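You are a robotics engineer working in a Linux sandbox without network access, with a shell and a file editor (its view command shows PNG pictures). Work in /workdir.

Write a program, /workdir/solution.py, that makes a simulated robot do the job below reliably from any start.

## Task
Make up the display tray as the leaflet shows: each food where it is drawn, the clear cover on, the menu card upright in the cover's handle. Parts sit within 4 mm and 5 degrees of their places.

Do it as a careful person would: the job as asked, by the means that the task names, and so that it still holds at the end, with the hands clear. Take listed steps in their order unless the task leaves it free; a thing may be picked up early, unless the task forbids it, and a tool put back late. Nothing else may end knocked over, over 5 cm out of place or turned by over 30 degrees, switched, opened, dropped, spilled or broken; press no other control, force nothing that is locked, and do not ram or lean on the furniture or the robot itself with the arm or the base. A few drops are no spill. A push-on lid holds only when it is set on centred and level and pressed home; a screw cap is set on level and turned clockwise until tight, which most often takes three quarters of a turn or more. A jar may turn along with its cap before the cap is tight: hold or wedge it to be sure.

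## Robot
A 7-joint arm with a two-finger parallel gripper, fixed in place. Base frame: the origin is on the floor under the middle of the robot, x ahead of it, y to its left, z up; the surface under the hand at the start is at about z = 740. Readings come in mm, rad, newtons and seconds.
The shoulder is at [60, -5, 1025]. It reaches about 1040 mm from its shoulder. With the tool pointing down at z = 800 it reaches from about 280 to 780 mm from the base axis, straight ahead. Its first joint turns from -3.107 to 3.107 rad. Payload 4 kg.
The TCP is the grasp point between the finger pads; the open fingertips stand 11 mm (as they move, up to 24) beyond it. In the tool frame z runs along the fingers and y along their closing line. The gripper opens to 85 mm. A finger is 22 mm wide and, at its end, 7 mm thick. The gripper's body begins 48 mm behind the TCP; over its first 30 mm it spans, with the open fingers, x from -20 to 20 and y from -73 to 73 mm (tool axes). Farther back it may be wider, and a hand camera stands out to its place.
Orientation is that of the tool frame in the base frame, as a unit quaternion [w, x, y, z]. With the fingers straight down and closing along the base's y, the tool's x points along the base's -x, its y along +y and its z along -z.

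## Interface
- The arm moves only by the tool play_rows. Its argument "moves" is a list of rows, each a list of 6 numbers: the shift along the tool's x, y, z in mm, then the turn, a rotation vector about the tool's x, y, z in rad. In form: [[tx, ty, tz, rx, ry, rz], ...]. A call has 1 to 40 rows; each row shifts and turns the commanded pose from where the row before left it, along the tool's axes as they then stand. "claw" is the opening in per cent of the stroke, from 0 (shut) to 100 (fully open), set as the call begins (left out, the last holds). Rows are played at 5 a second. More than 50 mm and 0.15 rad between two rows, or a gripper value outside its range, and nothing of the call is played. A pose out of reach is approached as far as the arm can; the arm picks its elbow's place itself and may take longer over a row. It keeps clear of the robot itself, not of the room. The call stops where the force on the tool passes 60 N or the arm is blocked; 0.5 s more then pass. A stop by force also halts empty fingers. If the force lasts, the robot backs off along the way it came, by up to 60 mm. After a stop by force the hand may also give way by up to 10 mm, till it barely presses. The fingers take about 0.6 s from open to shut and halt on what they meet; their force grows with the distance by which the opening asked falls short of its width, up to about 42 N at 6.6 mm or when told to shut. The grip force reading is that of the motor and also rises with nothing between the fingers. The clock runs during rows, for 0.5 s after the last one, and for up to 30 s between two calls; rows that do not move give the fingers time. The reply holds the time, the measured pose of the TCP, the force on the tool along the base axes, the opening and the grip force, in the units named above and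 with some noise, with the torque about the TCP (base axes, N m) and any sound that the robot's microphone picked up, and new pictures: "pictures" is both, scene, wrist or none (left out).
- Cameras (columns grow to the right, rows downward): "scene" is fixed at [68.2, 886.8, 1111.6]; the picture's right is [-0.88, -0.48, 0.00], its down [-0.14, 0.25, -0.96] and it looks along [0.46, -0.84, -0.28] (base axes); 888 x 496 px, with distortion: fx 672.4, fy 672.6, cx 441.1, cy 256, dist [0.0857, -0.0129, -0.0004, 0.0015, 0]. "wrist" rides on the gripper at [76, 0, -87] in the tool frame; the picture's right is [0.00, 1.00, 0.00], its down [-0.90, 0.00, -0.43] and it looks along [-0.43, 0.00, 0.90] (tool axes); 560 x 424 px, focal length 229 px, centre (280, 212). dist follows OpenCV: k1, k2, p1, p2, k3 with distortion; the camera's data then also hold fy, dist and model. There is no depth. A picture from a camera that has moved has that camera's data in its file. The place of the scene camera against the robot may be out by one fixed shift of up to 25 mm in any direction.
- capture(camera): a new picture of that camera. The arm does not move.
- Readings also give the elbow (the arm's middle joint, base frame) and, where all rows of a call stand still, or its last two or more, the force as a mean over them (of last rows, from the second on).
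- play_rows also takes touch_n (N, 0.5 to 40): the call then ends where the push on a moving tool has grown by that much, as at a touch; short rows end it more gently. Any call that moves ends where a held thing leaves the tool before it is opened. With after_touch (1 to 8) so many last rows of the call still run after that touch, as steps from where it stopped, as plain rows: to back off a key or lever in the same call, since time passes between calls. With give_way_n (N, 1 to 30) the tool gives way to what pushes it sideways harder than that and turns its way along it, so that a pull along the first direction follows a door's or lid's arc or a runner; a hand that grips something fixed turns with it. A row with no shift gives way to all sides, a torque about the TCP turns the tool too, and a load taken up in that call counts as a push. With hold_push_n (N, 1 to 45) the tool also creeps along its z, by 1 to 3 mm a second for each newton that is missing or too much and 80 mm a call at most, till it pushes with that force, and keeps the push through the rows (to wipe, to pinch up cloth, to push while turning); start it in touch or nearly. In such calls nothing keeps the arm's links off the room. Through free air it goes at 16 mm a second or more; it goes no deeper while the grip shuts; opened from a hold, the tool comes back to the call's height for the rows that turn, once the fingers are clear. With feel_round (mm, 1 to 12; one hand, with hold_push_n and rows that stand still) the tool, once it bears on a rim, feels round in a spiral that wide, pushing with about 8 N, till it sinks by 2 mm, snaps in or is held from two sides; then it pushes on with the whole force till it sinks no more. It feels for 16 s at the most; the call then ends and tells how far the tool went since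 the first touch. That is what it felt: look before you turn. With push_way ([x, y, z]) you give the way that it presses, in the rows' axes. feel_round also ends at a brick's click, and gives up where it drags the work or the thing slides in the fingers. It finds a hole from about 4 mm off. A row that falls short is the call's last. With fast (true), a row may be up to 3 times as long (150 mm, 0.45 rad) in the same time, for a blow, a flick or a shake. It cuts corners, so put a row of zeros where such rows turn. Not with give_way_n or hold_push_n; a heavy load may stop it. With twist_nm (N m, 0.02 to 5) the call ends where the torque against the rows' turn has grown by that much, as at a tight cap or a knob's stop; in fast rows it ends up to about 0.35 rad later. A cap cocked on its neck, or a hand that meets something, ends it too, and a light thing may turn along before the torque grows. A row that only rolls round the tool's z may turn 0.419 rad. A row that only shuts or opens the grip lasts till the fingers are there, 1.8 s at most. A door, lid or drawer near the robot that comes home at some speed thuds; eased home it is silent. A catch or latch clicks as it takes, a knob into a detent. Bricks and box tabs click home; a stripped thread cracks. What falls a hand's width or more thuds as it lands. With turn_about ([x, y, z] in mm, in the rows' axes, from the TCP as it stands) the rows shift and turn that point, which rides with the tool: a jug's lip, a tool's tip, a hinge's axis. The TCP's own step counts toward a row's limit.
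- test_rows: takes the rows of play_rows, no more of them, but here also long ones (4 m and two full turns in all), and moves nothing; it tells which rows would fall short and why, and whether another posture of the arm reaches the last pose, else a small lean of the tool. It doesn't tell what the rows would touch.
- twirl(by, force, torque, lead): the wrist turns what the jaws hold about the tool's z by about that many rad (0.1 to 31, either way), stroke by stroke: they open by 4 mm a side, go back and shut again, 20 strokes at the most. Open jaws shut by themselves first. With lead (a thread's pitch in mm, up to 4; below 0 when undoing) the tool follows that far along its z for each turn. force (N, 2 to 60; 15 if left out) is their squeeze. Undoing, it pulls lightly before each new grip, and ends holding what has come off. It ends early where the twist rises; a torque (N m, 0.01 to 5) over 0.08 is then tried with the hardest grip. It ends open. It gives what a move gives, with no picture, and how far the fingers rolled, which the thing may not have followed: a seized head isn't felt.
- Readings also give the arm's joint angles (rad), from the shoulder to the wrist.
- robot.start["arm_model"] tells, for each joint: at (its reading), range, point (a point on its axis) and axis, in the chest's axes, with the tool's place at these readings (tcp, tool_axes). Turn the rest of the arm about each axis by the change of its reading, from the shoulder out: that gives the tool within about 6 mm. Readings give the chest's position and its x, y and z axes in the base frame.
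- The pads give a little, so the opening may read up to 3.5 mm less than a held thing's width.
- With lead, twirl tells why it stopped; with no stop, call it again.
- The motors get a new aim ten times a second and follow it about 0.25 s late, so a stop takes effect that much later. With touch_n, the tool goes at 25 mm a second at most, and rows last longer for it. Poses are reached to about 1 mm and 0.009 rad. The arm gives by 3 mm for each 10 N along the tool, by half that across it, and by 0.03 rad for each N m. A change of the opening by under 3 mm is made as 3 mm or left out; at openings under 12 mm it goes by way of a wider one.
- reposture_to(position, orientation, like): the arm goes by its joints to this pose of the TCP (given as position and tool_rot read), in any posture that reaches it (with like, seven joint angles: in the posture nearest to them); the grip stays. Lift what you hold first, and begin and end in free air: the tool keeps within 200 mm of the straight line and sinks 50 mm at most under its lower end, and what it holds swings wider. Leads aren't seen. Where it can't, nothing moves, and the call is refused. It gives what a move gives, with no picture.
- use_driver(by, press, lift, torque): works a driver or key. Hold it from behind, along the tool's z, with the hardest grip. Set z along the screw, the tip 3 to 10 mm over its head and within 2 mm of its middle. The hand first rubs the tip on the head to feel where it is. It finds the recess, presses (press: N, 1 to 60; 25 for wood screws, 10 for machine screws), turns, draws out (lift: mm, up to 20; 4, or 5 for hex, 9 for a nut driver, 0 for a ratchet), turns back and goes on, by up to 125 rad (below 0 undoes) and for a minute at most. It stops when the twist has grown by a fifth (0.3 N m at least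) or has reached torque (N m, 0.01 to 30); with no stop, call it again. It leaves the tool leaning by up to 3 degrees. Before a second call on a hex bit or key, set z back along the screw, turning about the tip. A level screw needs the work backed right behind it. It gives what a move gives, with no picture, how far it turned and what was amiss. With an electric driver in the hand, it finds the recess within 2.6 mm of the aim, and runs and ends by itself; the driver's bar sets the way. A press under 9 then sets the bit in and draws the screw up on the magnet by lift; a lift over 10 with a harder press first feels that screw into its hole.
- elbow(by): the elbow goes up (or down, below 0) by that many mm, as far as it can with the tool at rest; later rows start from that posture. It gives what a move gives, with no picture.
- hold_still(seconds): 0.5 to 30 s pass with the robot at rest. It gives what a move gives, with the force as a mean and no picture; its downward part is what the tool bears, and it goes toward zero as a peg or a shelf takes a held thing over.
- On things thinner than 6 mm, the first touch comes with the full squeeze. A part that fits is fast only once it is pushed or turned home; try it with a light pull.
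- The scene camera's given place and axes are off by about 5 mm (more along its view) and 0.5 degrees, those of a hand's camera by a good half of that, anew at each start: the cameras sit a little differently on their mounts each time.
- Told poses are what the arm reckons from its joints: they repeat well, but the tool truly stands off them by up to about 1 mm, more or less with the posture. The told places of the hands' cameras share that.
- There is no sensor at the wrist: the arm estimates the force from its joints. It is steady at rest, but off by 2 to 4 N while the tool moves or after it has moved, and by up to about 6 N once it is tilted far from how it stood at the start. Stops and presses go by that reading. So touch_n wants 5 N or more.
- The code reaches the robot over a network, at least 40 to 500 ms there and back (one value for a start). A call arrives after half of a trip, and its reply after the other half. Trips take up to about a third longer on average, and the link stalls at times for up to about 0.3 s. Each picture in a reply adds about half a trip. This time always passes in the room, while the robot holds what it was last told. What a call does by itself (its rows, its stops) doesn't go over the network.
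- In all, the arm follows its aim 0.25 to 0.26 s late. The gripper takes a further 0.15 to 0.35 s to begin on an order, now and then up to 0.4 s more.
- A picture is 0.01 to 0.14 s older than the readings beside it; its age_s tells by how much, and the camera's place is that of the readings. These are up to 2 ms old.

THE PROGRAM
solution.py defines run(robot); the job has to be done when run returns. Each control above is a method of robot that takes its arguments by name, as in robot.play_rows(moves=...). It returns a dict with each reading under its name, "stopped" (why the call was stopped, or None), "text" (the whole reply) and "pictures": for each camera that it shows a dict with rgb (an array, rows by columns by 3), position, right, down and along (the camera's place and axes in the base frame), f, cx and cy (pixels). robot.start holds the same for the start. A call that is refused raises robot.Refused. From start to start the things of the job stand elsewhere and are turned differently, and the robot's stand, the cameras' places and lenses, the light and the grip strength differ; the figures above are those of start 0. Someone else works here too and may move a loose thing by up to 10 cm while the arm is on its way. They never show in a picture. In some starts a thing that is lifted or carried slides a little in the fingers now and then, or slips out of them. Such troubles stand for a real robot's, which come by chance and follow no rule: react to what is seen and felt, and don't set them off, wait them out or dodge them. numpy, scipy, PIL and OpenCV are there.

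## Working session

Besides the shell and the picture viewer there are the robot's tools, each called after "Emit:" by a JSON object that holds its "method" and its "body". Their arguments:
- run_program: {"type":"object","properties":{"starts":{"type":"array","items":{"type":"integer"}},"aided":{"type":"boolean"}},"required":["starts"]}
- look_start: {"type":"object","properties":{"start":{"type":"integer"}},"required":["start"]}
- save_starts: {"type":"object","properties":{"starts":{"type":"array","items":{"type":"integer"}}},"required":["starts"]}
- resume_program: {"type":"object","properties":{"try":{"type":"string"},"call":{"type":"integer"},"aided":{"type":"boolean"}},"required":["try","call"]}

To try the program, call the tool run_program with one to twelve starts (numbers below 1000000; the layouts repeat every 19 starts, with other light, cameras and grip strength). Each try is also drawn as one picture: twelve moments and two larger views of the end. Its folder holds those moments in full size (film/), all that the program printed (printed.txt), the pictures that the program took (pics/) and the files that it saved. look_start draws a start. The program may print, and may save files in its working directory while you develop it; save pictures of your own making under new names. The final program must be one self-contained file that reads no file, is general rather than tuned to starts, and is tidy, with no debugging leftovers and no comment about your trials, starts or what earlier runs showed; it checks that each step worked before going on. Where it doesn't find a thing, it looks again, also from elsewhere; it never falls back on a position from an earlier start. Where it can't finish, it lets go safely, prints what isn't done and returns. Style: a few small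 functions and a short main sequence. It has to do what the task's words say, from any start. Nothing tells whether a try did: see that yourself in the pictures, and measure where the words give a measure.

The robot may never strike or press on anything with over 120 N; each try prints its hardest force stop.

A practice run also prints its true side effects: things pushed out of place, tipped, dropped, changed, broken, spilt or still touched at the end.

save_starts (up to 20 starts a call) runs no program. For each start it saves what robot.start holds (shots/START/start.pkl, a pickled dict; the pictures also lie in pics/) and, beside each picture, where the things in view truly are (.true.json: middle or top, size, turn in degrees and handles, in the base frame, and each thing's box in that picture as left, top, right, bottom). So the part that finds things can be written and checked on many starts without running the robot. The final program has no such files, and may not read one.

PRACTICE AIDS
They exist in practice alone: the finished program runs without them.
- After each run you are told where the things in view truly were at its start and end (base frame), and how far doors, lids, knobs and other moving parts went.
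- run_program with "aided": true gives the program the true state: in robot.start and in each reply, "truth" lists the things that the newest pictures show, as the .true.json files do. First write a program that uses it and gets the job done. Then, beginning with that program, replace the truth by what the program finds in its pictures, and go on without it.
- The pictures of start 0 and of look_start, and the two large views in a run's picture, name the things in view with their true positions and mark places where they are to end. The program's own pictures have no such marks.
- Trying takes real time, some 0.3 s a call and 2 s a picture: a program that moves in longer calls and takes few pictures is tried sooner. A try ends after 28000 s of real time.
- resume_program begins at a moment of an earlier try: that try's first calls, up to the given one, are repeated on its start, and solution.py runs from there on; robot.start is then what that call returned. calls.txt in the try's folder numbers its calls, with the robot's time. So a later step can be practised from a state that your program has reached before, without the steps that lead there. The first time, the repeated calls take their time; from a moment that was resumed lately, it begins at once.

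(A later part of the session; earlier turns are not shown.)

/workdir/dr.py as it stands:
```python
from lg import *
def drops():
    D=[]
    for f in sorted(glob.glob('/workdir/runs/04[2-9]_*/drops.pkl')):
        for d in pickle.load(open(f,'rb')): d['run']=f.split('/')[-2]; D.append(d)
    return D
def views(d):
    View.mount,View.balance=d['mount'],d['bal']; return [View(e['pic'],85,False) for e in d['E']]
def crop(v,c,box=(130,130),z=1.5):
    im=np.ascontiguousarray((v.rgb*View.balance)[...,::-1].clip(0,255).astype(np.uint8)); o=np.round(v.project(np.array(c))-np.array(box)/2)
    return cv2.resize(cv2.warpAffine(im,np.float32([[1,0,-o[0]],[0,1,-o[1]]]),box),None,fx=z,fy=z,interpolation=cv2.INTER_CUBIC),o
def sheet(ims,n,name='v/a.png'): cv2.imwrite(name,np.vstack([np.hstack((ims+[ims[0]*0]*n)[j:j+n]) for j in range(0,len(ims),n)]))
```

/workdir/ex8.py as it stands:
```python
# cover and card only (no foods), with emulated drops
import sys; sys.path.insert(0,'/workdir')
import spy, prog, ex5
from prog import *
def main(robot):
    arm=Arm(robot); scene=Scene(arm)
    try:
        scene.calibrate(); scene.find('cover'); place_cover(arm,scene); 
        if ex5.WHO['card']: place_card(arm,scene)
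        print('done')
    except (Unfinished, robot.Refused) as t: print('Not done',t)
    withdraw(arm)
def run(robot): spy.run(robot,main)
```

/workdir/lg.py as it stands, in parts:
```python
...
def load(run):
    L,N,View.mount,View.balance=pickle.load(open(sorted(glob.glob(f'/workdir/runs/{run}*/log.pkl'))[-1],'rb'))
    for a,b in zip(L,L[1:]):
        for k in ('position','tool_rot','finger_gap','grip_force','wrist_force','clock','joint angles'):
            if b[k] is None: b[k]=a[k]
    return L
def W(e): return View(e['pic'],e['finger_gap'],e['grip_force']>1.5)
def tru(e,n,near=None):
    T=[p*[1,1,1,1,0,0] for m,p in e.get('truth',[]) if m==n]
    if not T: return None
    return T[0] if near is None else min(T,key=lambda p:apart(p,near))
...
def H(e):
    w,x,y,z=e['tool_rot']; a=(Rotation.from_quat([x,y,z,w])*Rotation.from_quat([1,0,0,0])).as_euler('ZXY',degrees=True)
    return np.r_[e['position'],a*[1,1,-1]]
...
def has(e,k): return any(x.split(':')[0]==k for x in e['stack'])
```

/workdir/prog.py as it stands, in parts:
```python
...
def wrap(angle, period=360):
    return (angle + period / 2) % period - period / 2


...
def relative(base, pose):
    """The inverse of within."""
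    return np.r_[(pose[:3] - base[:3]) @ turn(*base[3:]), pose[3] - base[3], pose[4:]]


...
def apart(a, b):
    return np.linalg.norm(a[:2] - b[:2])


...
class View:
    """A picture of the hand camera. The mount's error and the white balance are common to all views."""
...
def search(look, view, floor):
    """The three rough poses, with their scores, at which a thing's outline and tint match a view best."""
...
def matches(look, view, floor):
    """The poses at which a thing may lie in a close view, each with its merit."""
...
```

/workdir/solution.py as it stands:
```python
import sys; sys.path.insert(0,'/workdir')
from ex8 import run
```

Emit:
{"method": "run_program", "body": {"starts": [7,15,16], "aided": true}}

```text
start 7: the program ran to its end; ended at 134 s after 59 calls; force stops 0; side effects: none; picture: runs/053_start7/film.png
truly, at the start (base frame, mm): display tray middle [681.0, -112.0, 763.0], turned -176.0 degrees; rice block middle [622.0, 304.0, 763.0], turned 7.0 degrees; vegetable fritter middle [635.0, 223.0, 755.0], turned -63.0 degrees; fried chicken piece middle [641.0, 142.0, 759.0], turned 14.0 degrees; tempeh finger middle [516.0, 311.0, 753.0], turned 5.0 degrees; tempeh finger middle [525.0, 257.0, 753.0], turned 10.0 degrees; corn round middle [531.0, 194.0, 761.0], turned -83.0 degrees; watermelon block middle [542.0, 122.0, 757.0], turned -87.0 degrees; clear tray cover middle [569.0, -470.0, 776.0], turned 93.0 degrees; menu card middle [750.0, 177.0, 778.0], turned -105.0 degrees; portion pan middle [580.0, 220.0, 746.0], turned -83.0 degrees
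truly, at the end (base frame, mm): display tray middle [681.0, -111.0, 763.0], turned -176.0 degrees; rice block middle [622.0, 304.0, 763.0], turned 7.0 degrees; vegetable fritter middle [635.0, 223.0, 755.0], turned -63.0 degrees; fried chicken piece middle [641.0, 142.0, 759.0], turned 14.0 degrees; tempeh finger middle [516.0, 311.0, 753.0], turned 5.0 degrees; tempeh finger middle [525.0, 257.0, 753.0], turned 10.0 degrees; corn round middle [531.0, 194.0, 761.0], turned -83.0 degrees; watermelon block middle [542.0, 122.0, 757.0], turned -87.0 degrees; clear tray cover middle [681.0, -111.0, 813.0], turned 4.0 degrees; menu card middle [750.0, 177.0, 778.0], turned -105.0 degrees; leaflet middle [919.0, -214.0, 873.0], turned -88.0 degrees; card stand middle [751.0, 176.0, 751.0], turned -15.0 degrees; portion pan middle [580.0, 220.0, 746.0], turned -83.0 degrees
32 DROP cover (617 -317)
36 move failed cover 50.4
38 find cover (0.1 7.4 22.4 0.5) tilt 11
done
57 END 0.00: cov 0.0/0

start 15: the program ran to its end; ended at 139 s after 59 calls; force stops 0; side effects: none; picture: runs/053_start15/film.png
truly, at the start (base frame, mm): display tray middle [588.0, -62.0, 763.0], turned 84.0 degrees; rice block middle [660.0, 340.0, 763.0], turned 16.0 degrees; vegetable fritter middle [685.0, 263.0, 755.0], turned -54.0 degrees; fried chicken piece middle [702.0, 183.0, 759.0], turned 23.0 degrees; tempeh finger middle [554.0, 331.0, 753.0], turned 14.0 degrees; tempeh finger middle [571.0, 280.0, 753.0], turned 19.0 degrees; corn round middle [586.0, 218.0, 761.0], turned -74.0 degrees; watermelon block middle [607.0, 149.0, 757.0], turned -78.0 degrees; clear tray cover middle [636.0, -407.0, 776.0], turned -98.0 degrees; menu card middle [865.0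, 121.0, 778.0], turned -106.0 degrees
truly, at the end (base frame, mm): display tray middle [588.0, -61.0, 763.0], turned 84.0 degrees; rice block middle [660.0, 340.0, 763.0], turned 16.0 degrees; vegetable fritter middle [685.0, 263.0, 755.0], turned -54.0 degrees; fried chicken piece middle [702.0, 183.0, 759.0], turned 23.0 degrees; tempeh finger middle [554.0, 331.0, 753.0], turned 14.0 degrees; tempeh finger middle [571.0, 280.0, 753.0], turned 19.0 degrees; corn round middle [586.0, 218.0, 761.0], turned -74.0 degrees; watermelon block middle [607.0, 149.0, 757.0], turned -78.0 degrees; clear tray cover middle [588.0, -61.0, 813.0], turned -96.0 degrees; menu card middle [865.0, 121.0, 778.0], turned -106.0 degrees; portion pan middle [630.0, 251.0, 746.0], turned -74.0 degrees; card stand middle [866.0, 121.0, 751.0], turned -16.0 degrees
32 DROP cover (612 -235)
36 move failed cover 50.4
38 find cover (2.6 -7.4 31.2 -0.4) tilt 12
done
57 END 0.00: cov 0.0/0

start 16: the program ran to its end; ended at 176 s after 80 calls; force stops 0; side effects: none; picture: runs/053_start16/film.png
truly, at the start (base frame, mm): display tray middle [676.0, 37.0, 763.0], turned 1.0 degrees; rice block middle [634.0, 473.0, 763.0], turned 4.0 degrees; vegetable fritter middle [643.0, 392.0, 755.0], turned -66.0 degrees; fried chicken piece middle [645.0, 311.0, 759.0], turned 11.0 degrees; tempeh finger middle [529.0, 486.0, 753.0], turned 2.0 degrees; tempeh finger middle [535.0, 432.0, 753.0], turned 7.0 degrees; corn round middle [537.0, 368.0, 761.0], turned -86.0 degrees; watermelon block middle [545.0, 297.0, 757.0], turned -90.0 degrees; clear tray cover middle [596.0, -264.0, 776.0], turned -88.0 degrees; menu card middle [796.0, 305.0, 778.0], turned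 -58.0 degrees; portion pan middle [588.0, 392.0, 746.0], turned -86.0 degrees
truly, at the end (base frame, mm): display tray middle [676.0, 37.0, 763.0], turned 1.0 degrees; rice block middle [634.0, 473.0, 763.0], turned 4.0 degrees; vegetable fritter middle [643.0, 392.0, 755.0], turned -66.0 degrees; fried chicken piece middle [645.0, 311.0, 759.0], turned 11.0 degrees; tempeh finger middle [529.0, 486.0, 753.0], turned 2.0 degrees; tempeh finger middle [535.0, 432.0, 753.0], turned 7.0 degrees; corn round middle [537.0, 368.0, 761.0], turned -86.0 degrees; watermelon block middle [545.0, 297.0, 757.0], turned -90.0 degrees; clear tray cover middle [676.0, 36.0, 813.0], turned 1.0 degrees; menu card middle [796.0, 305.0, 778.0], turned -58.0 degrees; leaflet middle [1005.0, 121.0, 873.0], turned -94.0 degrees; card stand middle [797.0, 306.0, 751.0], turned 32.0 degrees; portion pan middle [588.0, 392.0, 746.0], turned -86.0 degrees
32 DROP cover (660 -27)
36 move failed cover 50.4
38 find cover (-6.4 7.8 40.7 0.1) tilt 13
done
78 END 0.25: cov 1.0/0
```

```bash
cd /workdir && cp prog.py prog_d.py && printf "import sys; sys.path.insert(0,'/workdir')\nfrom spy import run\n" > solution.py; df -h /workdir | tail -1; du -sh runs
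```

```text
/dev/vda        252G   11G   71G  14% /
7.5G	runs
```

Emit:
{"method": "run_program", "body": {"starts": [66,67,68,69,70,71,72,73,74,75,76,77], "aided": true}}

```text
start 66: the program ran to its end; ended at 621 s after 294 calls; force stops 0; side effects: none; picture: runs/054_start66/film.png
truly, at the start (base frame, mm): display tray middle [625.0, -114.0, 763.0], turned 91.0 degrees; rice block middle [567.0, 266.0, 763.0], turned 0.0 degrees; vegetable fritter middle [572.0, 185.0, 755.0], turned -70.0 degrees; fried chicken piece middle [568.0, 103.0, 759.0], turned 7.0 degrees; tempeh finger middle [463.0, 285.0, 753.0], turned -2.0 degrees; tempeh finger middle [466.0, 231.0, 753.0], turned 3.0 degrees; corn round middle [464.0, 167.0, 761.0], turned -90.0 degrees; watermelon block middle [467.0, 95.0, 757.0], turned -94.0 degrees; clear tray cover middle [560.0, -478.0, 776.0], turned 39.0 degrees; menu card middle [706.0, 165.0, 778.0], turned -87.0 degrees
truly, at the end (base frame, mm): display tray middle [626.0, -116.0, 763.0], turned 91.0 degrees; rice block middle [538.0, -76.0, 762.0], turned -89.0 degrees; vegetable fritter middle [613.0, -74.0, 754.0], turned 91.0 degrees; fried chicken piece middle [708.0, -70.0, 758.0], turned 150.0 degrees; tempeh finger middle [538.0, -153.0, 753.0], turned 1.0 degrees; tempeh finger middle [539.0, -184.0, 753.0], turned 1.0 degrees; corn round middle [627.0, -168.0, 760.0], turned -89.0 degrees; watermelon block middle [717.0, -166.0, 756.0], turned -179.0 degrees; clear tray cover middle [628.0, -116.0, 813.0], turned 91.0 degrees; menu card middle [629.0, -116.0, 865.0], turned -179.0 degrees; portion pan middle [516.0, 188.0, 746.0], turned -90.0 degrees; card stand middle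 [708.0, 165.0, 751.0], turned 3.0 degrees; leaflet middle [916.0, -91.0, 873.0], turned -90.0 degrees
82 chicken (1.9 -3.5 2.6) true (1.7 -3.8 1.0 0.0)
259 no cover at (627 -116)
271 survey 480
273 no cover at (642 -126)
285 survey 390
291 card (1.0 -0.1 0.2 0.7) true (1.0 0 0.0 1.0)
The tray is made up.
292 END 0.75: fri 1.4/0, ric 1.6/0, chi 1.2/1, inn 1.5/0, out 1.0/0, mel 1.3/0, cor 1.0/0, cov 2.0/0, car 3.0/0

start 67: the program ran to its end; ended at 672 s after 295 calls; force stops 0; side effects: none; picture: runs/054_start67/film.png
truly, at the start (base frame, mm): display tray middle [682.0, -83.0, 763.0], turned 176.0 degrees; rice block middle [648.0, 379.0, 763.0], turned 12.0 degrees; vegetable fritter middle [669.0, 300.0, 755.0], turned -58.0 degrees; fried chicken piece middle [682.0, 220.0, 759.0], turned 19.0 degrees; tempeh finger middle [542.0, 377.0, 753.0], turned 10.0 degrees; tempeh finger middle [556.0, 324.0, 753.0], turned 15.0 degrees; corn round middle [567.0, 261.0, 761.0], turned -78.0 degrees; watermelon block middle [585.0, 191.0, 757.0], turned -82.0 degrees; clear tray cover middle [575.0, -455.0, 776.0], turned -149.0 degrees; menu card middle [790.0, 249.0, 778.0], turned -90.0 degrees; portion pan middle [614.0, 292.0, 746.0], turned -78.0 degrees; card stand middle [791.0, 249.0, 751.0], turned 0.0 degrees
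truly, at the end (base frame, mm): display tray middle [683.0, -82.0, 763.0], turned 176.0 degrees; rice block middle [633.0, -166.0, 762.0], turned -4.0 degrees; vegetable fritter middle [638.0, -92.0, 754.0], turned 176.0 degrees; fried chicken piece middle [645.0, 5.0, 758.0], turned -124.0 degrees; tempeh finger middle [742.0, -176.0, 753.0], turned 85.0 degrees; tempeh finger middle [710.0, -172.0, 753.0], turned 85.0 degrees; corn round middle [732.0, -88.0, 760.0], turned -81.0 degrees; watermelon block middle [739.0, 2.0, 756.0], turned -94.0 degrees; clear tray cover middle [682.0, -81.0, 813.0], turned 176.0 degrees; menu card middle [682.0, -80.0, 865.0], turned -95.0 degrees; leaflet middle [972.0, -75.0, 873.0], turned -91.0 degrees; card stand middle [795.0, 249.0, 751.0], turned 0.0 degrees; portion pan middle [614.0, 292.0, 746.0], turned -78.0 degrees
165 outer tempeh (-2.6 1.2 -0.8) true (-2.7 1.4 -1.0 0.0)
247 home
292 card (0.7 0.9 0.1 0.9) true (1.0 0.1 0 0.0)
The tray is made up.
293 END 0.77: fri 0.9/0, ric 1.2/0, chi 0.4/0, inn 1.4/1, out 0.9/1, mel 1.6/0, cor 3.1/0, cov 1.4/0, car 2.2/1

start 68: the program ran to its end; ended at 556 s after 273 calls; force stops 0; side effects: none; picture: runs/054_start68/film.png
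truly, at the start (base frame, mm): display tray middle [625.0, 20.0, 763.0], turned 165.0 degrees; rice block middle [674.0, 440.0, 763.0], turned -19.0 degrees; vegetable fritter middle [651.0, 362.0, 755.0], turned -89.0 degrees; fried chicken piece middle [620.0, 287.0, 759.0], turned -12.0 degrees; tempeh finger middle [583.0, 493.0, 753.0], turned -21.0 degrees; tempeh finger middle [567.0, 441.0, 753.0], turned -16.0 degrees; corn round middle [544.0, 382.0, 761.0], turned -109.0 degrees; watermelon block middle [522.0, 313.0, 757.0], turned -113.0 degrees; clear tray cover middle [694.0, -364.0, 776.0], turned -124.0 degrees; menu card middle [840.0, 301.0, 778.0], turned -89.0 degrees
truly, at the end (base frame, mm): display tray middle [627.0, 20.0, 763.0], turned 165.0 degrees; rice block middle [564.0, -54.0, 762.0], turned -15.0 degrees; vegetable fritter middle [583.0, 19.0, 754.0], turned 165.0 degrees; fried chicken piece middle [607.0, 113.0, 758.0], turned -137.0 degrees; tempeh finger middle [667.0, -81.0, 753.0], turned -105.0 degrees; tempeh finger middle [637.0, -75.0, 753.0], turned 74.0 degrees; corn round middle [677.0, 6.0, 760.0], turned -117.0 degrees; watermelon block middle [700.0, 92.0, 756.0], turned -105.0 degrees; clear tray cover middle [627.0, 20.0, 813.0], turned 165.0 degrees; menu card middle [626.0, 20.0, 865.0], turned -105.0 degrees
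148 outer tempeh (0.5 0.7 -0.1) true (4.0 0.8 0.0 0.0)
198 outer tempeh (3.0 0.7 0.1) true (4.0 0.8 0.0 0.0)
270 card (-0.4 0.6 0.1 -1.3) true (-0.3 1.0 0.0 2.0)
The tray is made up.
271 END 0.54: fri 1.4/0, ric 1.3/0, chi 1.1/2, inn 0.3/1, out 2.2/0, mel 1.0/0, cor 1.1/1, cov 0.0/0, car 1.0/0/t2

start 69: the program ran to its end; ended at 609 s after 300 calls; force stops 0; side effects: none; picture: runs/054_start69/film.png
truly, at the start (base frame, mm): display tray middle [526.0, 45.0, 763.0], turned -101.0 degrees; rice block middle [541.0, 474.0, 763.0], turned 18.0 degrees; vegetable fritter middle [570.0, 398.0, 755.0], turned -52.0 degrees; fried chicken piece middle [591.0, 319.0, 759.0], turned 25.0 degrees; tempeh finger middle [436.0, 460.0, 753.0], turned 16.0 degrees; tempeh finger middle [455.0, 410.0, 753.0], turned 21.0 degrees; corn round middle [473.0, 348.0, 761.0], turned -72.0 degrees; watermelon block middle [497.0, 281.0, 757.0], turned -76.0 degrees; clear tray cover middle [629.0, -380.0, 776.0], turned 61.0 degrees; menu card middle [742.0, 265.0, 778.0], turned -109.0 degrees; portion pan middle [516.0, 384.0, 746.0], turned -72.0 degrees
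truly, at the end (base frame, mm): display tray middle [525.0, 45.0, 763.0], turned -101.0 degrees; rice block middle [603.0, -12.0, 762.0], turned 81.0 degrees; fried chicken piece middle [435.0, 17.0, 758.0], turned -39.0 degrees; tempeh finger middle [618.0, 62.0, 753.0], turned -12.0 degrees; tempeh finger middle [623.0, 92.0, 753.0], turned -11.0 degrees; corn round middle [533.0, 94.0, 760.0], turned -79.0 degrees; watermelon block middle [448.0, 113.0, 756.0], turned -11.0 degrees; clear tray cover middle [524.0, 44.0, 813.0], turned 79.0 degrees; menu card middle [524.0, 43.0, 865.0], turned 169.0 degrees; portion pan middle [516.0, 384.0, 746.0], turned -72.0 degrees; card stand middle [743.0, 264.0, 751.0], turned -19.0 degrees
28 ! fill_and_cover:fritter ['pick_up:fritter', 'move:fritter'] 6: the held thing left the tool; the commande [] (569 398 769) 44.3
178 corn (-0.1 0.3 -4.6) true (0.5 1.2 -5.7 0.0)
193 corn (-0.5 0.2 -5.1) true (0.5 1.2 -5.7 0.0)
208 corn (-0.4 0.2 -5.0) true (1.5 1.4 -4.7 0.0)
224 corn (-0.4 0.1 -4.8) true (1.5 1.4 -4.7 0.0)
238 corn (-0.3 -0.1 -4.6) true (1.5 1.4 -3.7 0.0)
251 corn (-0.1 0.1 -3.3) true (1.5 1.4 -3.7 0.0)
297 card (0.2 0.2 0.3 -2.2) true (0.2 -1.0 0.0 2.0)
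The tray is made up.
298 END 0.74: fri 0.3/0, ric 2.0/2, chi 1.1/2, inn 1.0/1, out 2.1/0, mel 1.1/0, cor 2.0/4, cov 1.4/0, car 2.2/0/t2

start 70: the program ran to its end; ended at 577 s after 284 calls; force stops 0; side effects: none; picture: runs/054_start70/film.png
truly, at the start (base frame, mm): display tray middle [590.0, -105.0, 763.0], turned -74.0 degrees; rice block middle [667.0, 319.0, 763.0], turned -21.0 degrees; vegetable fritter middle [641.0, 242.0, 755.0], turned -91.0 degrees; fried chicken piece middle [607.0, 168.0, 759.0], turned -14.0 degrees; tempeh finger middle [577.0, 375.0, 753.0], turned -23.0 degrees; tempeh finger middle [559.0, 324.0, 753.0], turned -18.0 degrees; corn round middle [534.0, 265.0, 761.0], turned -111.0 degrees; watermelon block middle [511.0, 197.0, 757.0], turned -115.0 degrees; clear tray cover middle [589.0, -456.0, 776.0], turned 57.0 degrees; menu card middle [787.0, 170.0, 778.0], turned -72.0 degrees
truly, at the end (base frame, mm): display tray middle [590.0, -105.0, 763.0], turned -74.0 degrees; rice block middle [686.0, -121.0, 762.0], turned -74.0 degrees; vegetable fritter middle [615.0, -143.0, 754.0], turned -74.0 degrees; fried chicken piece middle [523.0, -171.0, 758.0], turned -13.0 degrees; tempeh finger middle [666.0, -46.0, 753.0], turned 16.0 degrees; tempeh finger middle [658.0, -17.0, 753.0], turned 16.0 degrees; corn round middle [574.0, -55.0, 760.0], turned -125.0 degrees; watermelon block middle [491.0, -81.0, 756.0], turned 16.0 degrees; clear tray cover middle [590.0, -106.0, 813.0], turned 106.0 degrees; menu card middle [590.0, -106.0, 865.0], turned 16.0 degrees; portion pan middle [590.0, 265.0, 746.0], turned -111.0 degrees; card stand middle [790.0, 171.0, 751.0], turned 18.0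 degrees
179 corn (-2.4 -2.1 -0.1) true (-1.6 -1.6 0.4 0.0)
257 card (0.6 -0.4 0.3 -4.7) true (-0.6 -1.9 0.0 5.0)
269 card (0 0.3 0.4 4.4) true (0.6 1.9 0.0 5.0)
281 card (0.0 0.4 0.4 0.1) true (0.0 0.0 0.0 0.0)
The tray is made up.
282 END 0.54: fri 0.4/0, ric 1.2/0, chi 1.6/1, inn 1.8/0, out 0.6/0, mel 0.8/0, cor 2.2/0, cov 1.0/0, car 1.0/0

start 71: the program ran to its end; ended at 639 s after 286 calls; force stops 0; side effects: none; picture: runs/054_start71/film.png
truly, at the start (base frame, mm): display tray middle [596.0, -171.0, 763.0], turned -12.0 degrees; rice block middle [621.0, 228.0, 763.0], turned -4.0 degrees; vegetable fritter middle [619.0, 147.0, 755.0], turned -74.0 degrees; fried chicken piece middle [610.0, 66.0, 759.0], turned 3.0 degrees; tempeh finger middle [518.0, 255.0, 753.0], turned -6.0 degrees; tempeh finger middle [517.0, 201.0, 753.0], turned -1.0 degrees; corn round middle [511.0, 137.0, 761.0], turned -94.0 degrees; watermelon block middle [508.0, 65.0, 757.0], turned -98.0 degrees; clear tray cover middle [541.0, -599.0, 776.0], turned -44.0 degrees; menu card middle [811.0, 71.0, 778.0], turned -108.0 degrees; portion pan middle [564.0, 154.0, 746.0], turned -94.0 degrees
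truly, at the end (base frame, mm): display tray middle [594.0, -171.0, 763.0], turned -12.0 degrees; rice block middle [654.0, -93.0, 762.0], turned -11.0 degrees; vegetable fritter middle [640.0, -167.0, 754.0], turned -12.0 degrees; fried chicken piece middle [620.0, -261.0, 758.0], turned 50.0 degrees; tempeh finger middle [581.0, -77.0, 753.0], turned 78.0 degrees; tempeh finger middle [549.0, -72.0, 753.0], turned 77.0 degrees; corn round middle [545.0, -161.0, 760.0], turned -116.0 degrees; watermelon block middle [527.0, -249.0, 756.0], turned 78.0 degrees; clear tray cover middle [594.0, -172.0, 813.0], turned -12.0 degrees; menu card middle [594.0, -171.0, 865.0], turned -102.0 degrees; leaflet middle [885.0, -229.0, 873.0], turned -88.0 degrees; card stand middle [812.0, 71.0, 751.0], turned -18.0 degrees; portion pan middle [564.0, 154.0, 746.0], turned -94.0 degrees
28 ! fill_and_cover:fritter ['pick_up:fritter', 'move:fritter'] 5: the held thing left the tool; the commande [] (619 146 770) 44.6
183 inner tempeh (-0.9 4.5 0.1) true (-0.9 4.7 0.0 0.0)
195 find inner tempeh (-0.6 -1.4 0.0 3.6) 
195 inner tempeh (-0.3 2.4 3.5) true (-0.2 1.7 0.0 0.0)
247 card (0.6 -1.5 0 -5.6) true (0.6 2.2 0.0 5.0)
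259 card (-0.2 -0.1 0 4.2) true (-0.8 -1.2 0.0 5.0)
271 card (-0.1 -1.4 0.1 -4.5) true (-0.2 1.0 0.0 4.0)
283 card (-0.2 -1.0 0 -2.0) true (-1.0 -0.2 0.0 1.0)
The tray is made up.
284 END 0.52: fri 0.9/0, ric 0.9/1, chi 1.4/2, inn 1.8/0, out 2.1/1, mel 2.1/0, cor 1.1/1, cov 1.0/0, car 0.0/0

start 72: the program ran to its end; ended at 633 s after 308 calls; force stops 0; side effects: none; picture: runs/054_start72/film.png
truly, at the start (base frame, mm): display tray middle [588.0, -62.0, 763.0], turned 84.0 degrees; rice block middle [660.0, 340.0, 763.0], turned 16.0 degrees; vegetable fritter middle [685.0, 263.0, 755.0], turned -54.0 degrees; fried chicken piece middle [702.0, 183.0, 759.0], turned 23.0 degrees; tempeh finger middle [554.0, 331.0, 753.0], turned 14.0 degrees; tempeh finger middle [571.0, 280.0, 753.0], turned 19.0 degrees; corn round middle [586.0, 218.0, 761.0], turned -74.0 degrees; watermelon block middle [607.0, 149.0, 757.0], turned -78.0 degrees; clear tray cover middle [636.0, -407.0, 776.0], turned -98.0 degrees; menu card middle [865.0, 121.0, 778.0], turned -106.0 degrees; portion pan middle [630.0, 251.0, 746.0], turned -74.0 degrees
truly, at the end (base frame, mm): display tray middle [589.0, -60.0, 763.0], turned 84.0 degrees; rice block middle [506.0, -8.0, 762.0], turned 84.0 degrees; vegetable fritter middle [580.0, -15.0, 754.0], turned 84.0 degrees; fried chicken piece middle [675.0, -25.0, 758.0], turned 143.0 degrees; tempeh finger middle [494.0, -118.0, 753.0], turned -7.0 degrees; tempeh finger middle [497.0, -85.0, 753.0], turned -6.0 degrees; corn round middle [583.0, -111.0, 760.0], turned -98.0 degrees; watermelon block middle [673.0, -120.0, 756.0], turned 174.0 degrees; clear tray cover middle [589.0, -59.0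, 813.0], turned -96.0 degrees; menu card middle [589.0, -59.0, 865.0], turned 174.0 degrees; portion pan middle [630.0, 251.0, 746.0], turned -74.0 degrees; card stand middle [870.0, 117.0, 751.0], turned -18.0 degrees
77 find rice (0.3 1.9 0.0 4.0) 
77 rice (-2.0 0.5 4.0) true (0.0 0.0 0.0 0.0)
113 chicken (2.1 -0.3 3.6) true (0.9 -0.2 1.0 0.0)
241 find corn (-0.4 0.5 0.0 3.2) 
241 corn (0.1 -0.2 1.4) true (-0.6 -0.3 -2.0 0.0)
305 card (0.7 -0.1 0.0 0.3) true (0.0 0.0 0 0.0)
The tray is made up.
306 END 0.55: fri 0.7/0, ric 0.0/0, chi 2.2/1, inn 0.5/0, out 1.7/1, mel 0.8/0, cor 0.7/2, cov 1.0/0, car 1.0/0

start 73: the program ran to its end; ended at 636 s after 324 calls; force stops 0; side effects: none; picture: runs/054_start73/film.png
truly, at the start (base frame, mm): display tray middle [676.0, 37.0, 763.0], turned 1.0 degrees; rice block middle [634.0, 473.0, 763.0], turned 4.0 degrees; vegetable fritter middle [643.0, 392.0, 755.0], turned -66.0 degrees; fried chicken piece middle [645.0, 311.0, 759.0], turned 11.0 degrees; tempeh finger middle [529.0, 486.0, 753.0], turned 2.0 degrees; tempeh finger middle [535.0, 432.0, 753.0], turned 7.0 degrees; corn round middle [537.0, 368.0, 761.0], turned -86.0 degrees; watermelon block middle [545.0, 297.0, 757.0], turned -90.0 degrees; clear tray cover middle [596.0, -264.0, 776.0], turned -88.0 degrees; menu card middle [796.0, 305.0, 778.0], turned -58.0 degrees; portion pan middle [588.0, 392.0, 746.0], turned -86.0 degrees
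truly, at the end (base frame, mm): display tray middle [676.0, 37.0, 763.0], turned 0.0 degrees; rice block middle [719.0, 126.0, 762.0], turned 1.0 degrees; vegetable fritter middle [721.0, 51.0, 754.0], turned 1.0 degrees; fried chicken piece middle [722.0, -47.0, 758.0], turned 59.0 degrees; tempeh finger middle [641.0, 126.0, 753.0], turned 90.0 degrees; tempeh finger middle [611.0, 126.0, 753.0], turned 91.0 degrees; corn round middle [626.0, 38.0, 760.0], turned -105.0 degrees; watermelon block middle [628.0, -52.0, 756.0], turned 91.0 degrees; clear tray cover middle [676.0, 36.0, 813.0], turned 1.0 degrees; menu card middle [676.0, 35.0, 865.0], turned -89.0 degrees
80 chicken (2.2 2.2 -2.8) true (1.8 1.2 -3.0 0.0)
156 outer tempeh (-0.5 0.3 1.5) true (-0.1 2.5 0.0 0.0)
264 blocked
270 blocked
276 blocked
282 blocked
286 ! place_card ['lower', 'set_down'] 7: the held thing left the tool; the commande [] (676 38 919) 0.0
291 move failed card 8.1
297 card (-1.9 -1.3 0.5 -5.5) true (-1.0 2.0 0.0 5.0)
309 card (0.2 -0.2 0.4 4.3) true (1.0 -2.0 0.0 5.0)
321 card (0.3 -1.0 0.5 -0.7) true (1.0 0 0.0 0.0)
The tray is made up.
322 END 0.75: fri 1.9/1, ric 1.0/1, chi 1.7/1, inn 1.0/0, out 1.0/1, mel 3.0/1, cor 1.4/2, cov 1.0/1, car 2.0/1

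start 74: the program ran to its end; ended at 560 s after 251 calls; force stops 0; side effects: none; picture: runs/054_start74/film.png
truly, at the start (base frame, mm): display tray middle [709.0, -117.0, 763.0], turned -12.0 degrees; rice block middle [709.0, 297.0, 763.0], turned -16.0 degrees; vegetable fritter middle [690.0, 218.0, 755.0], turned -86.0 degrees; fried chicken piece middle [664.0, 141.0, 759.0], turned -9.0 degrees; tempeh finger middle [615.0, 345.0, 753.0], turned -18.0 degrees; tempeh finger middle [602.0, 293.0, 753.0], turned -13.0 degrees; corn round middle [582.0, 232.0, 761.0], turned -106.0 degrees; watermelon block middle [565.0, 162.0, 757.0], turned -110.0 degrees; clear tray cover middle [575.0, -507.0, 776.0], turned 54.0 degrees; menu card middle [872.0, 201.0, 778.0], turned -88.0 degrees; portion pan middle [638.0, 237.0, 746.0], turned -106.0 degrees
truly, at the end (base frame, mm): display tray middle [709.0, -117.0, 763.0], turned -12.0 degrees; rice block middle [770.0, -40.0, 762.0], turned -12.0 degrees; vegetable fritter middle [754.0, -114.0, 754.0], turned -11.0 degrees; fried chicken piece middle [735.0, -207.0, 758.0], turned 48.0 degrees; tempeh finger middle [694.0, -22.0, 753.0], turned 77.0 degrees; tempeh finger middle [664.0, -16.0, 753.0], turned 78.0 degrees; corn round middle [660.0, -106.0, 760.0], turned -117.0 degrees; watermelon block middle [640.0, -193.0, 756.0], turned 78.0 degrees; clear tray cover middle [708.0, -117.0, 813.0], turned -12.0 degrees; menu card middle [708.0, -118.0, 865.0], turned -102.0 degrees; leaflet middle [995.0, -193.0, 873.0], turned -88.0 degrees
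176 corn (-2.5 0.8 1.5) true (-0.6 0.8 -1.1 0.0)
194 chicken (-1.6 1.7 2.2) true (-2.4 -0.4 0.0 0.0)
202 corn (-1.1 0.4 0.6) true (-1.6 0.6 -2.1 0.0)
248 card (0.8 -0.6 0.0 0.2) true (1.0 0.2 0.0 1.0)
The tray is made up.
249 END 0.43: fri 0.9/1, ric 0.7/0, chi 1.4/0, inn 0.9/1, out 1.1/0, mel 0.8/0, cor 1.0/2, cov 1.0/0, car 1.4/0

start 75: the program ran to its end; ended at 564 s after 296 calls; force stops 0; side effects: none; picture: runs/054_start75/film.png
truly, at the start (base frame, mm): display tray middle [642.0, -102.0, 763.0], turned -90.0 degrees; rice block middle [609.0, 342.0, 763.0], turned -15.0 degrees; vegetable fritter middle [591.0, 263.0, 755.0], turned -85.0 degrees; fried chicken piece middle [566.0, 185.0, 759.0], turned -8.0 degrees; tempeh finger middle [513.0, 388.0, 753.0], turned -17.0 degrees; tempeh finger middle [501.0, 336.0, 753.0], turned -12.0 degrees; corn round middle [483.0, 274.0, 761.0], turned -105.0 degrees; watermelon block middle [467.0, 204.0, 757.0], turned -109.0 degrees; clear tray cover middle [611.0, -435.0, 776.0], turned 121.0 degrees; menu card middle [779.0, 129.0, 778.0], turned -108.0 degrees; portion pan middle [538.0, 280.0, 746.0], turned -105.0 degrees
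truly, at the end (base frame, mm): display tray middle [642.0, -101.0, 763.0], turned -90.0 degrees; rice block middle [730.0, -144.0, 762.0], turned -91.0 degrees; fried chicken piece middle [559.0, -144.0, 758.0], turned -30.0 degrees; tempeh finger middle [730.0, -36.0, 753.0], turned 0.0 degrees; tempeh finger middle [731.0, -67.0, 753.0], turned 0.0 degrees; corn round middle [639.0, -50.0, 760.0], turned -116.0 degrees; watermelon block middle [554.0, -51.0, 756.0], turned 0.0 degrees; clear tray cover middle [642.0, -100.0, 813.0], turned 90.0 degrees; menu card middle [643.0, -101.0, 865.0], turned -180.0 degrees; card stand middle [784.0, 127.0, 751.0], turned -18.0 degrees; portion pan middle [538.0, 280.0, 746.0], turned -105.0 degrees; leaflet middle [965.0, -86.0, 873.0], turned -88.0 degrees
40 fritter (-1.8 -1.1 -0.4) true (0.2 -1.3 -1.0 0.0)
55 fritter (-0.2 -0.7 0) true (2.2 -0.3 -1.0 0.0)
201 corn (-3.0 -1.4 -0.5) true (-1.0 0.0 -1.3 0.0)
214 corn (-0.1 -1.0 -0.9) true (3.0 0.0 -0.3 0.0)
232 corn (1.2 -0.9 -1.2) true (3.0 0.0 -0.3 0.0)
244 ! fill_and_cover:corn ['travel', 'carry', 'deliver:cover'] 2: the held thing left the tool; the commande [] (615 -434 884) 0.0
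249 move failed cover 8.1
293 card (-0.8 0.4 0.2 -0.9) true (1.0 -1.0 0.0 1.0)
The tray is made up.
294 END 0.75: fri 1.2/1, ric 0.0/1, chi 1.6/0, inn 0.0/0, out 1.4/0, mel 1.4/0, cor 3.0/0, cov 1.0/0, car 1.0/0

start 76: the program ran to its end; ended at 558 s after 266 calls; force stops 0; side effects: none; picture: runs/054_start76/film.png
truly, at the start (base frame, mm): display tray middle [442.0, -10.0, 763.0], turned -46.0 degrees; rice block middle [604.0, 473.0, 763.0], turned 8.0 degrees; vegetable fritter middle [618.0, 392.0, 755.0], turned -62.0 degrees; fried chicken piece middle [624.0, 311.0, 759.0], turned 15.0 degrees; tempeh finger middle [498.0, 479.0, 753.0], turned 6.0 degrees; tempeh finger middle [507.0, 425.0, 753.0], turned 11.0 degrees; corn round middle [514.0, 362.0, 761.0], turned -82.0 degrees; watermelon block middle [525.0, 291.0, 757.0], turned -86.0 degrees; clear tray cover middle [556.0, -341.0, 776.0], turned -94.0 degrees; menu card middle [761.0, 279.0, 778.0], turned -84.0 degrees; portion pan middle [562.0, 388.0, 746.0], turned -82.0 degrees; card stand middle [762.0, 279.0, 751.0], turned 6.0 degrees
truly, at the end (base frame, mm): display tray middle [442.0, -12.0, 763.0], turned -46.0 degrees; rice block middle [537.0, 18.0, 762.0], turned -46.0 degrees; vegetable fritter middle [482.0, -34.0, 754.0], turned -46.0 degrees; fried chicken piece middle [413.0, -102.0, 758.0], turned 15.0 degrees; tempeh finger middle [482.0, 75.0, 753.0], turned 44.0 degrees; tempeh finger middle [462.0, 97.0, 753.0], turned 45.0 degrees; corn round middle [407.0, 24.0, 760.0], turned -97.0 degrees; watermelon block middle [344.0, -38.0, 756.0], turned 45.0 degrees; clear tray cover middle [440.0, -12.0, 813.0], turned -46.0 degrees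; menu card middle [440.0, -12.0, 865.0], turned -136.0 degrees
251 card (0.6 0.2 0.3 4.3) true (0.7 -2.1 0.0 5.0)
263 card (-0.3 0 0.2 0.7) true (0.0 0.0 0.0 1.0)
The tray is made up.
264 END 0.50: fri 0.4/0, ric 1.8/0, chi 0.7/1, inn 0.8/0, out 1.9/1, mel 1.7/1, cor 0.8/0, cov 2.0/0, car 2.0/0

start 77: the program ran to its end; ended at 528 s after 276 calls; force stops 0; side effects: none; picture: runs/054_start77/film.png
truly, at the start (base frame, mm): display tray middle [555.0, -120.0, 763.0], turned -92.0 degrees; rice block middle [565.0, 280.0, 763.0], turned 22.0 degrees; vegetable fritter middle [599.0, 206.0, 755.0], turned -48.0 degrees; fried chicken piece middle [626.0, 129.0, 759.0], turned 29.0 degrees; tempeh finger middle [461.0, 259.0, 753.0], turned 20.0 degrees; tempeh finger middle [484.0, 210.0, 753.0], turned 25.0 degrees; corn round middle [506.0, 150.0, 761.0], turned -68.0 degrees; watermelon block middle [536.0, 84.0, 757.0], turned -72.0 degrees; clear tray cover middle [624.0, -451.0, 776.0], turned -114.0 degrees; menu card middle [764.0, 63.0, 778.0], turned -58.0 degrees; portion pan middle [547.0, 188.0, 746.0], turned -68.0 degrees
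truly, at the end (base frame, mm): display tray middle [554.0, -122.0, 763.0], turned -91.0 degrees; rice block middle [641.0, -168.0, 762.0], turned 89.0 degrees; vegetable fritter middle [566.0, -165.0, 754.0], turned -92.0 degrees; fried chicken piece middle [470.0, -162.0, 758.0], turned -31.0 degrees; tempeh finger middle [642.0, -88.0, 753.0], turned -2.0 degrees; tempeh finger middle [645.0, -58.0, 753.0], turned -2.0 degrees; corn round middle [557.0, -72.0, 760.0], turned -66.0 degrees; watermelon block middle [467.0, -67.0, 756.0], turned -1.0 degrees; clear tray cover middle [555.0, -124.0, 813.0], turned -92.0 degrees; menu card middle [555.0, -124.0, 865.0], turned -2.0 degrees; portion pan middle [547.0, 188.0, 746.0], turned -68.0 degrees; card stand middle [765.0, 64.0, 751.0], turned 32.0 degrees
203 chicken (1.0 -1.4 -1.1) true (-0.7 -2.8 0.0 0.0)
261 card (-0.9 1.1 0.4 5.3) true (-0.9 -2.0 0.0 5.0)
273 card (0.2 0.5 0.5 0.1) true (0.0 0.0 0.0 0.0)
The tray is made up.
274 END 0.73: fri 0.7/1, ric 1.5/0, chi 2.9/0, inn 2.2/1, out 1.0/1, mel 2.7/0, cor 2.3/1, cov 2.2/1, car 2.2/1
```

```bash
cd /workdir && cat > t41.py <<'E'
from dr import *
look=LOOKS['cover']; L=load('054_start66'); ims=[]
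for i in (259,273):
    e=L[i-1]; v=W(e); t=tru(e,'cover'); z=777 if i==259 else 740
    for lk in (look,look._replace(loose=1)):
        print(i,[(round(s,2),round(apart(p,t))) for s,p in search(lk,v,z)],[(round(m,2),round(apart(p,t),1),np.round(p[[2,4,5]]).tolist()) for m,p in matches(lk,v,z)])
    ims.append(np.ascontiguousarray((v.rgb*View.balance)[:300,:,::-1].clip(0,255).astype(np.uint8)))
L=load('054_start73')
for i in range(250,288):
    e=L[i-1]
    if 'truth' in e and has(e,'place_card'):
        C=tru(e,'cover'); k=[p for m,p in e['truth'] if m=='card'][0]; P=L[i]['poses']['cover']; C[3]=P[3]+wrap(C[3]-P[3],180)
        print(i,e['stack'][-2][:8],'cover err',np.round(relative(C,P),1),'card',np.round(relative(C,k),1),'hand',np.round(relative(C,H(e)),1))
        if len(ims)<4 and has(e,'carry'): ims.append(np.ascontiguousarray((W(e).rgb*View.balance)[:300,:,::-1].clip(0,255).astype(np.uint8)))
    elif has(e,'lower'): print(i,np.round(relative(C,H(e)),1) if i>259 else e['position'],e['wrist_force'],e['finger_gap'])
sheet(ims,2,'tmp.png')
E
python3 t41.py | sed 's/np.float64//g' | cut -c1-190
```

```text
259 [(0.94, 3), (0.33, 219), (0.31, 296)] [((1.24), (4.2), [776.0, -6.0, 0.0]), ((0.65), (208.8), [806.0, 2.0, -0.0])]
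259 [(0.94, 3), (0.33, 219), (0.31, 296)] [((1.88), (0.9), [777.0, 0.0, -0.0])]
273 [(0.78, 4), (0.43, 279), (0.35, 231)] [((1.2), (5.0), [775.0, 7.0, -0.0])]
273 [(0.78, 4), (0.43, 279), (0.35, 231)] []
250 look_ove cover err [-0.1  1.8 -0.2  0.2  0.1 -0. ] card [-266.9  124.7  -29.  -329.     2.     0. ] hand [-193.2   83.3  112.9 -203.4   -4.3    4.2]
252 pick_up: cover err [-0.1  1.8 -0.2  0.2  0.1 -0. ] card [-266.9  124.7  -29.  -329.     2.     0. ] hand [-259.8  109.2   89.6 -328.6   14.2    0.1]
254 [793.1, 305.8, 807.8] [-1.1, 0.4, 1.4] 34.4
260 carry cover err [ 0.4  0.9 -0.3  0.2  0.   0. ] card [  -1.    2.  110. -360.    5.    0.] hand [  -1.     1.4  187.2 -359.5    0.2    0. ]
262 [  -0.5    0.8  134.8 -359.5    0.2   -0.1] [-1.0, 0.6, 2.6] 2.8
263 [   0.     1.   132.8 -359.7    0.2   -0.2] [-0.9, 0.7, 0.1] 2.8
266 carry cover err [ 0.5  0.1  0.   0.3  0.  -0.1] card [  -1.    0.  114. -360.    2.    0.] hand [   0.2   -0.5  188.2 -359.7   -0.     0.2]
268 [   0.     0.7  135.2 -359.7   -0.2   -0. ] [0.2, 0.1, 0.7] 2.8
269 [   0.5    1.1  132.3 -359.9    0.    -0.2] [-1.7, 0.0, 1.8] 3.1
272 carry cover err [ 0.6  0.7 -0.1  0.3  0.   0. ] card [  -2.    0.  113. -360.    1.    0.] hand [   0.     0.7  187.3 -359.7   -0.1    0.2]
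274 [   0.4   -0.4  134.5 -359.4   -0.1    0.2] [-0.1, 1.4, 0.1] 2.8
275 [   1.    -0.5  131.6 -359.4    0.2    0.1] [-0.7, 1.1, 0.1] 2.8
278 carry cover err [0.4 0.1 0.2 0.4 0.  0. ] card [  -2.    0.  114. -360.    0.    0.] hand [   0.     0.7  186.4 -359.8   -0.5    0.2]
280 [   2.5    0.1  134.2 -359.7   -0.2    0.2] [0.2, 0.3, 0.3] 2.8
281 [   2.6    0.6  131.4 -359.7   -0.2    0.2] [-0.5, -0.3, 1.2] 2.8
284 carry cover err [ 0.5  0.6 -0.4  0.6 -0.  -0.1] card [  -1.    1.  111. -359.    0.    0.] hand [   0.9    0.6  187.1 -359.2   -0.1   -0.2]
286 [  -1.8    0.1  142.  -359.2   -0.1   -0.2] [-0.5, 1.6, 1.7] 0.0
287 [  -1.8    0.   142.  -359.2   -0.1   -0.2] [-0.4, 1.4, 1.6] 0.0
```

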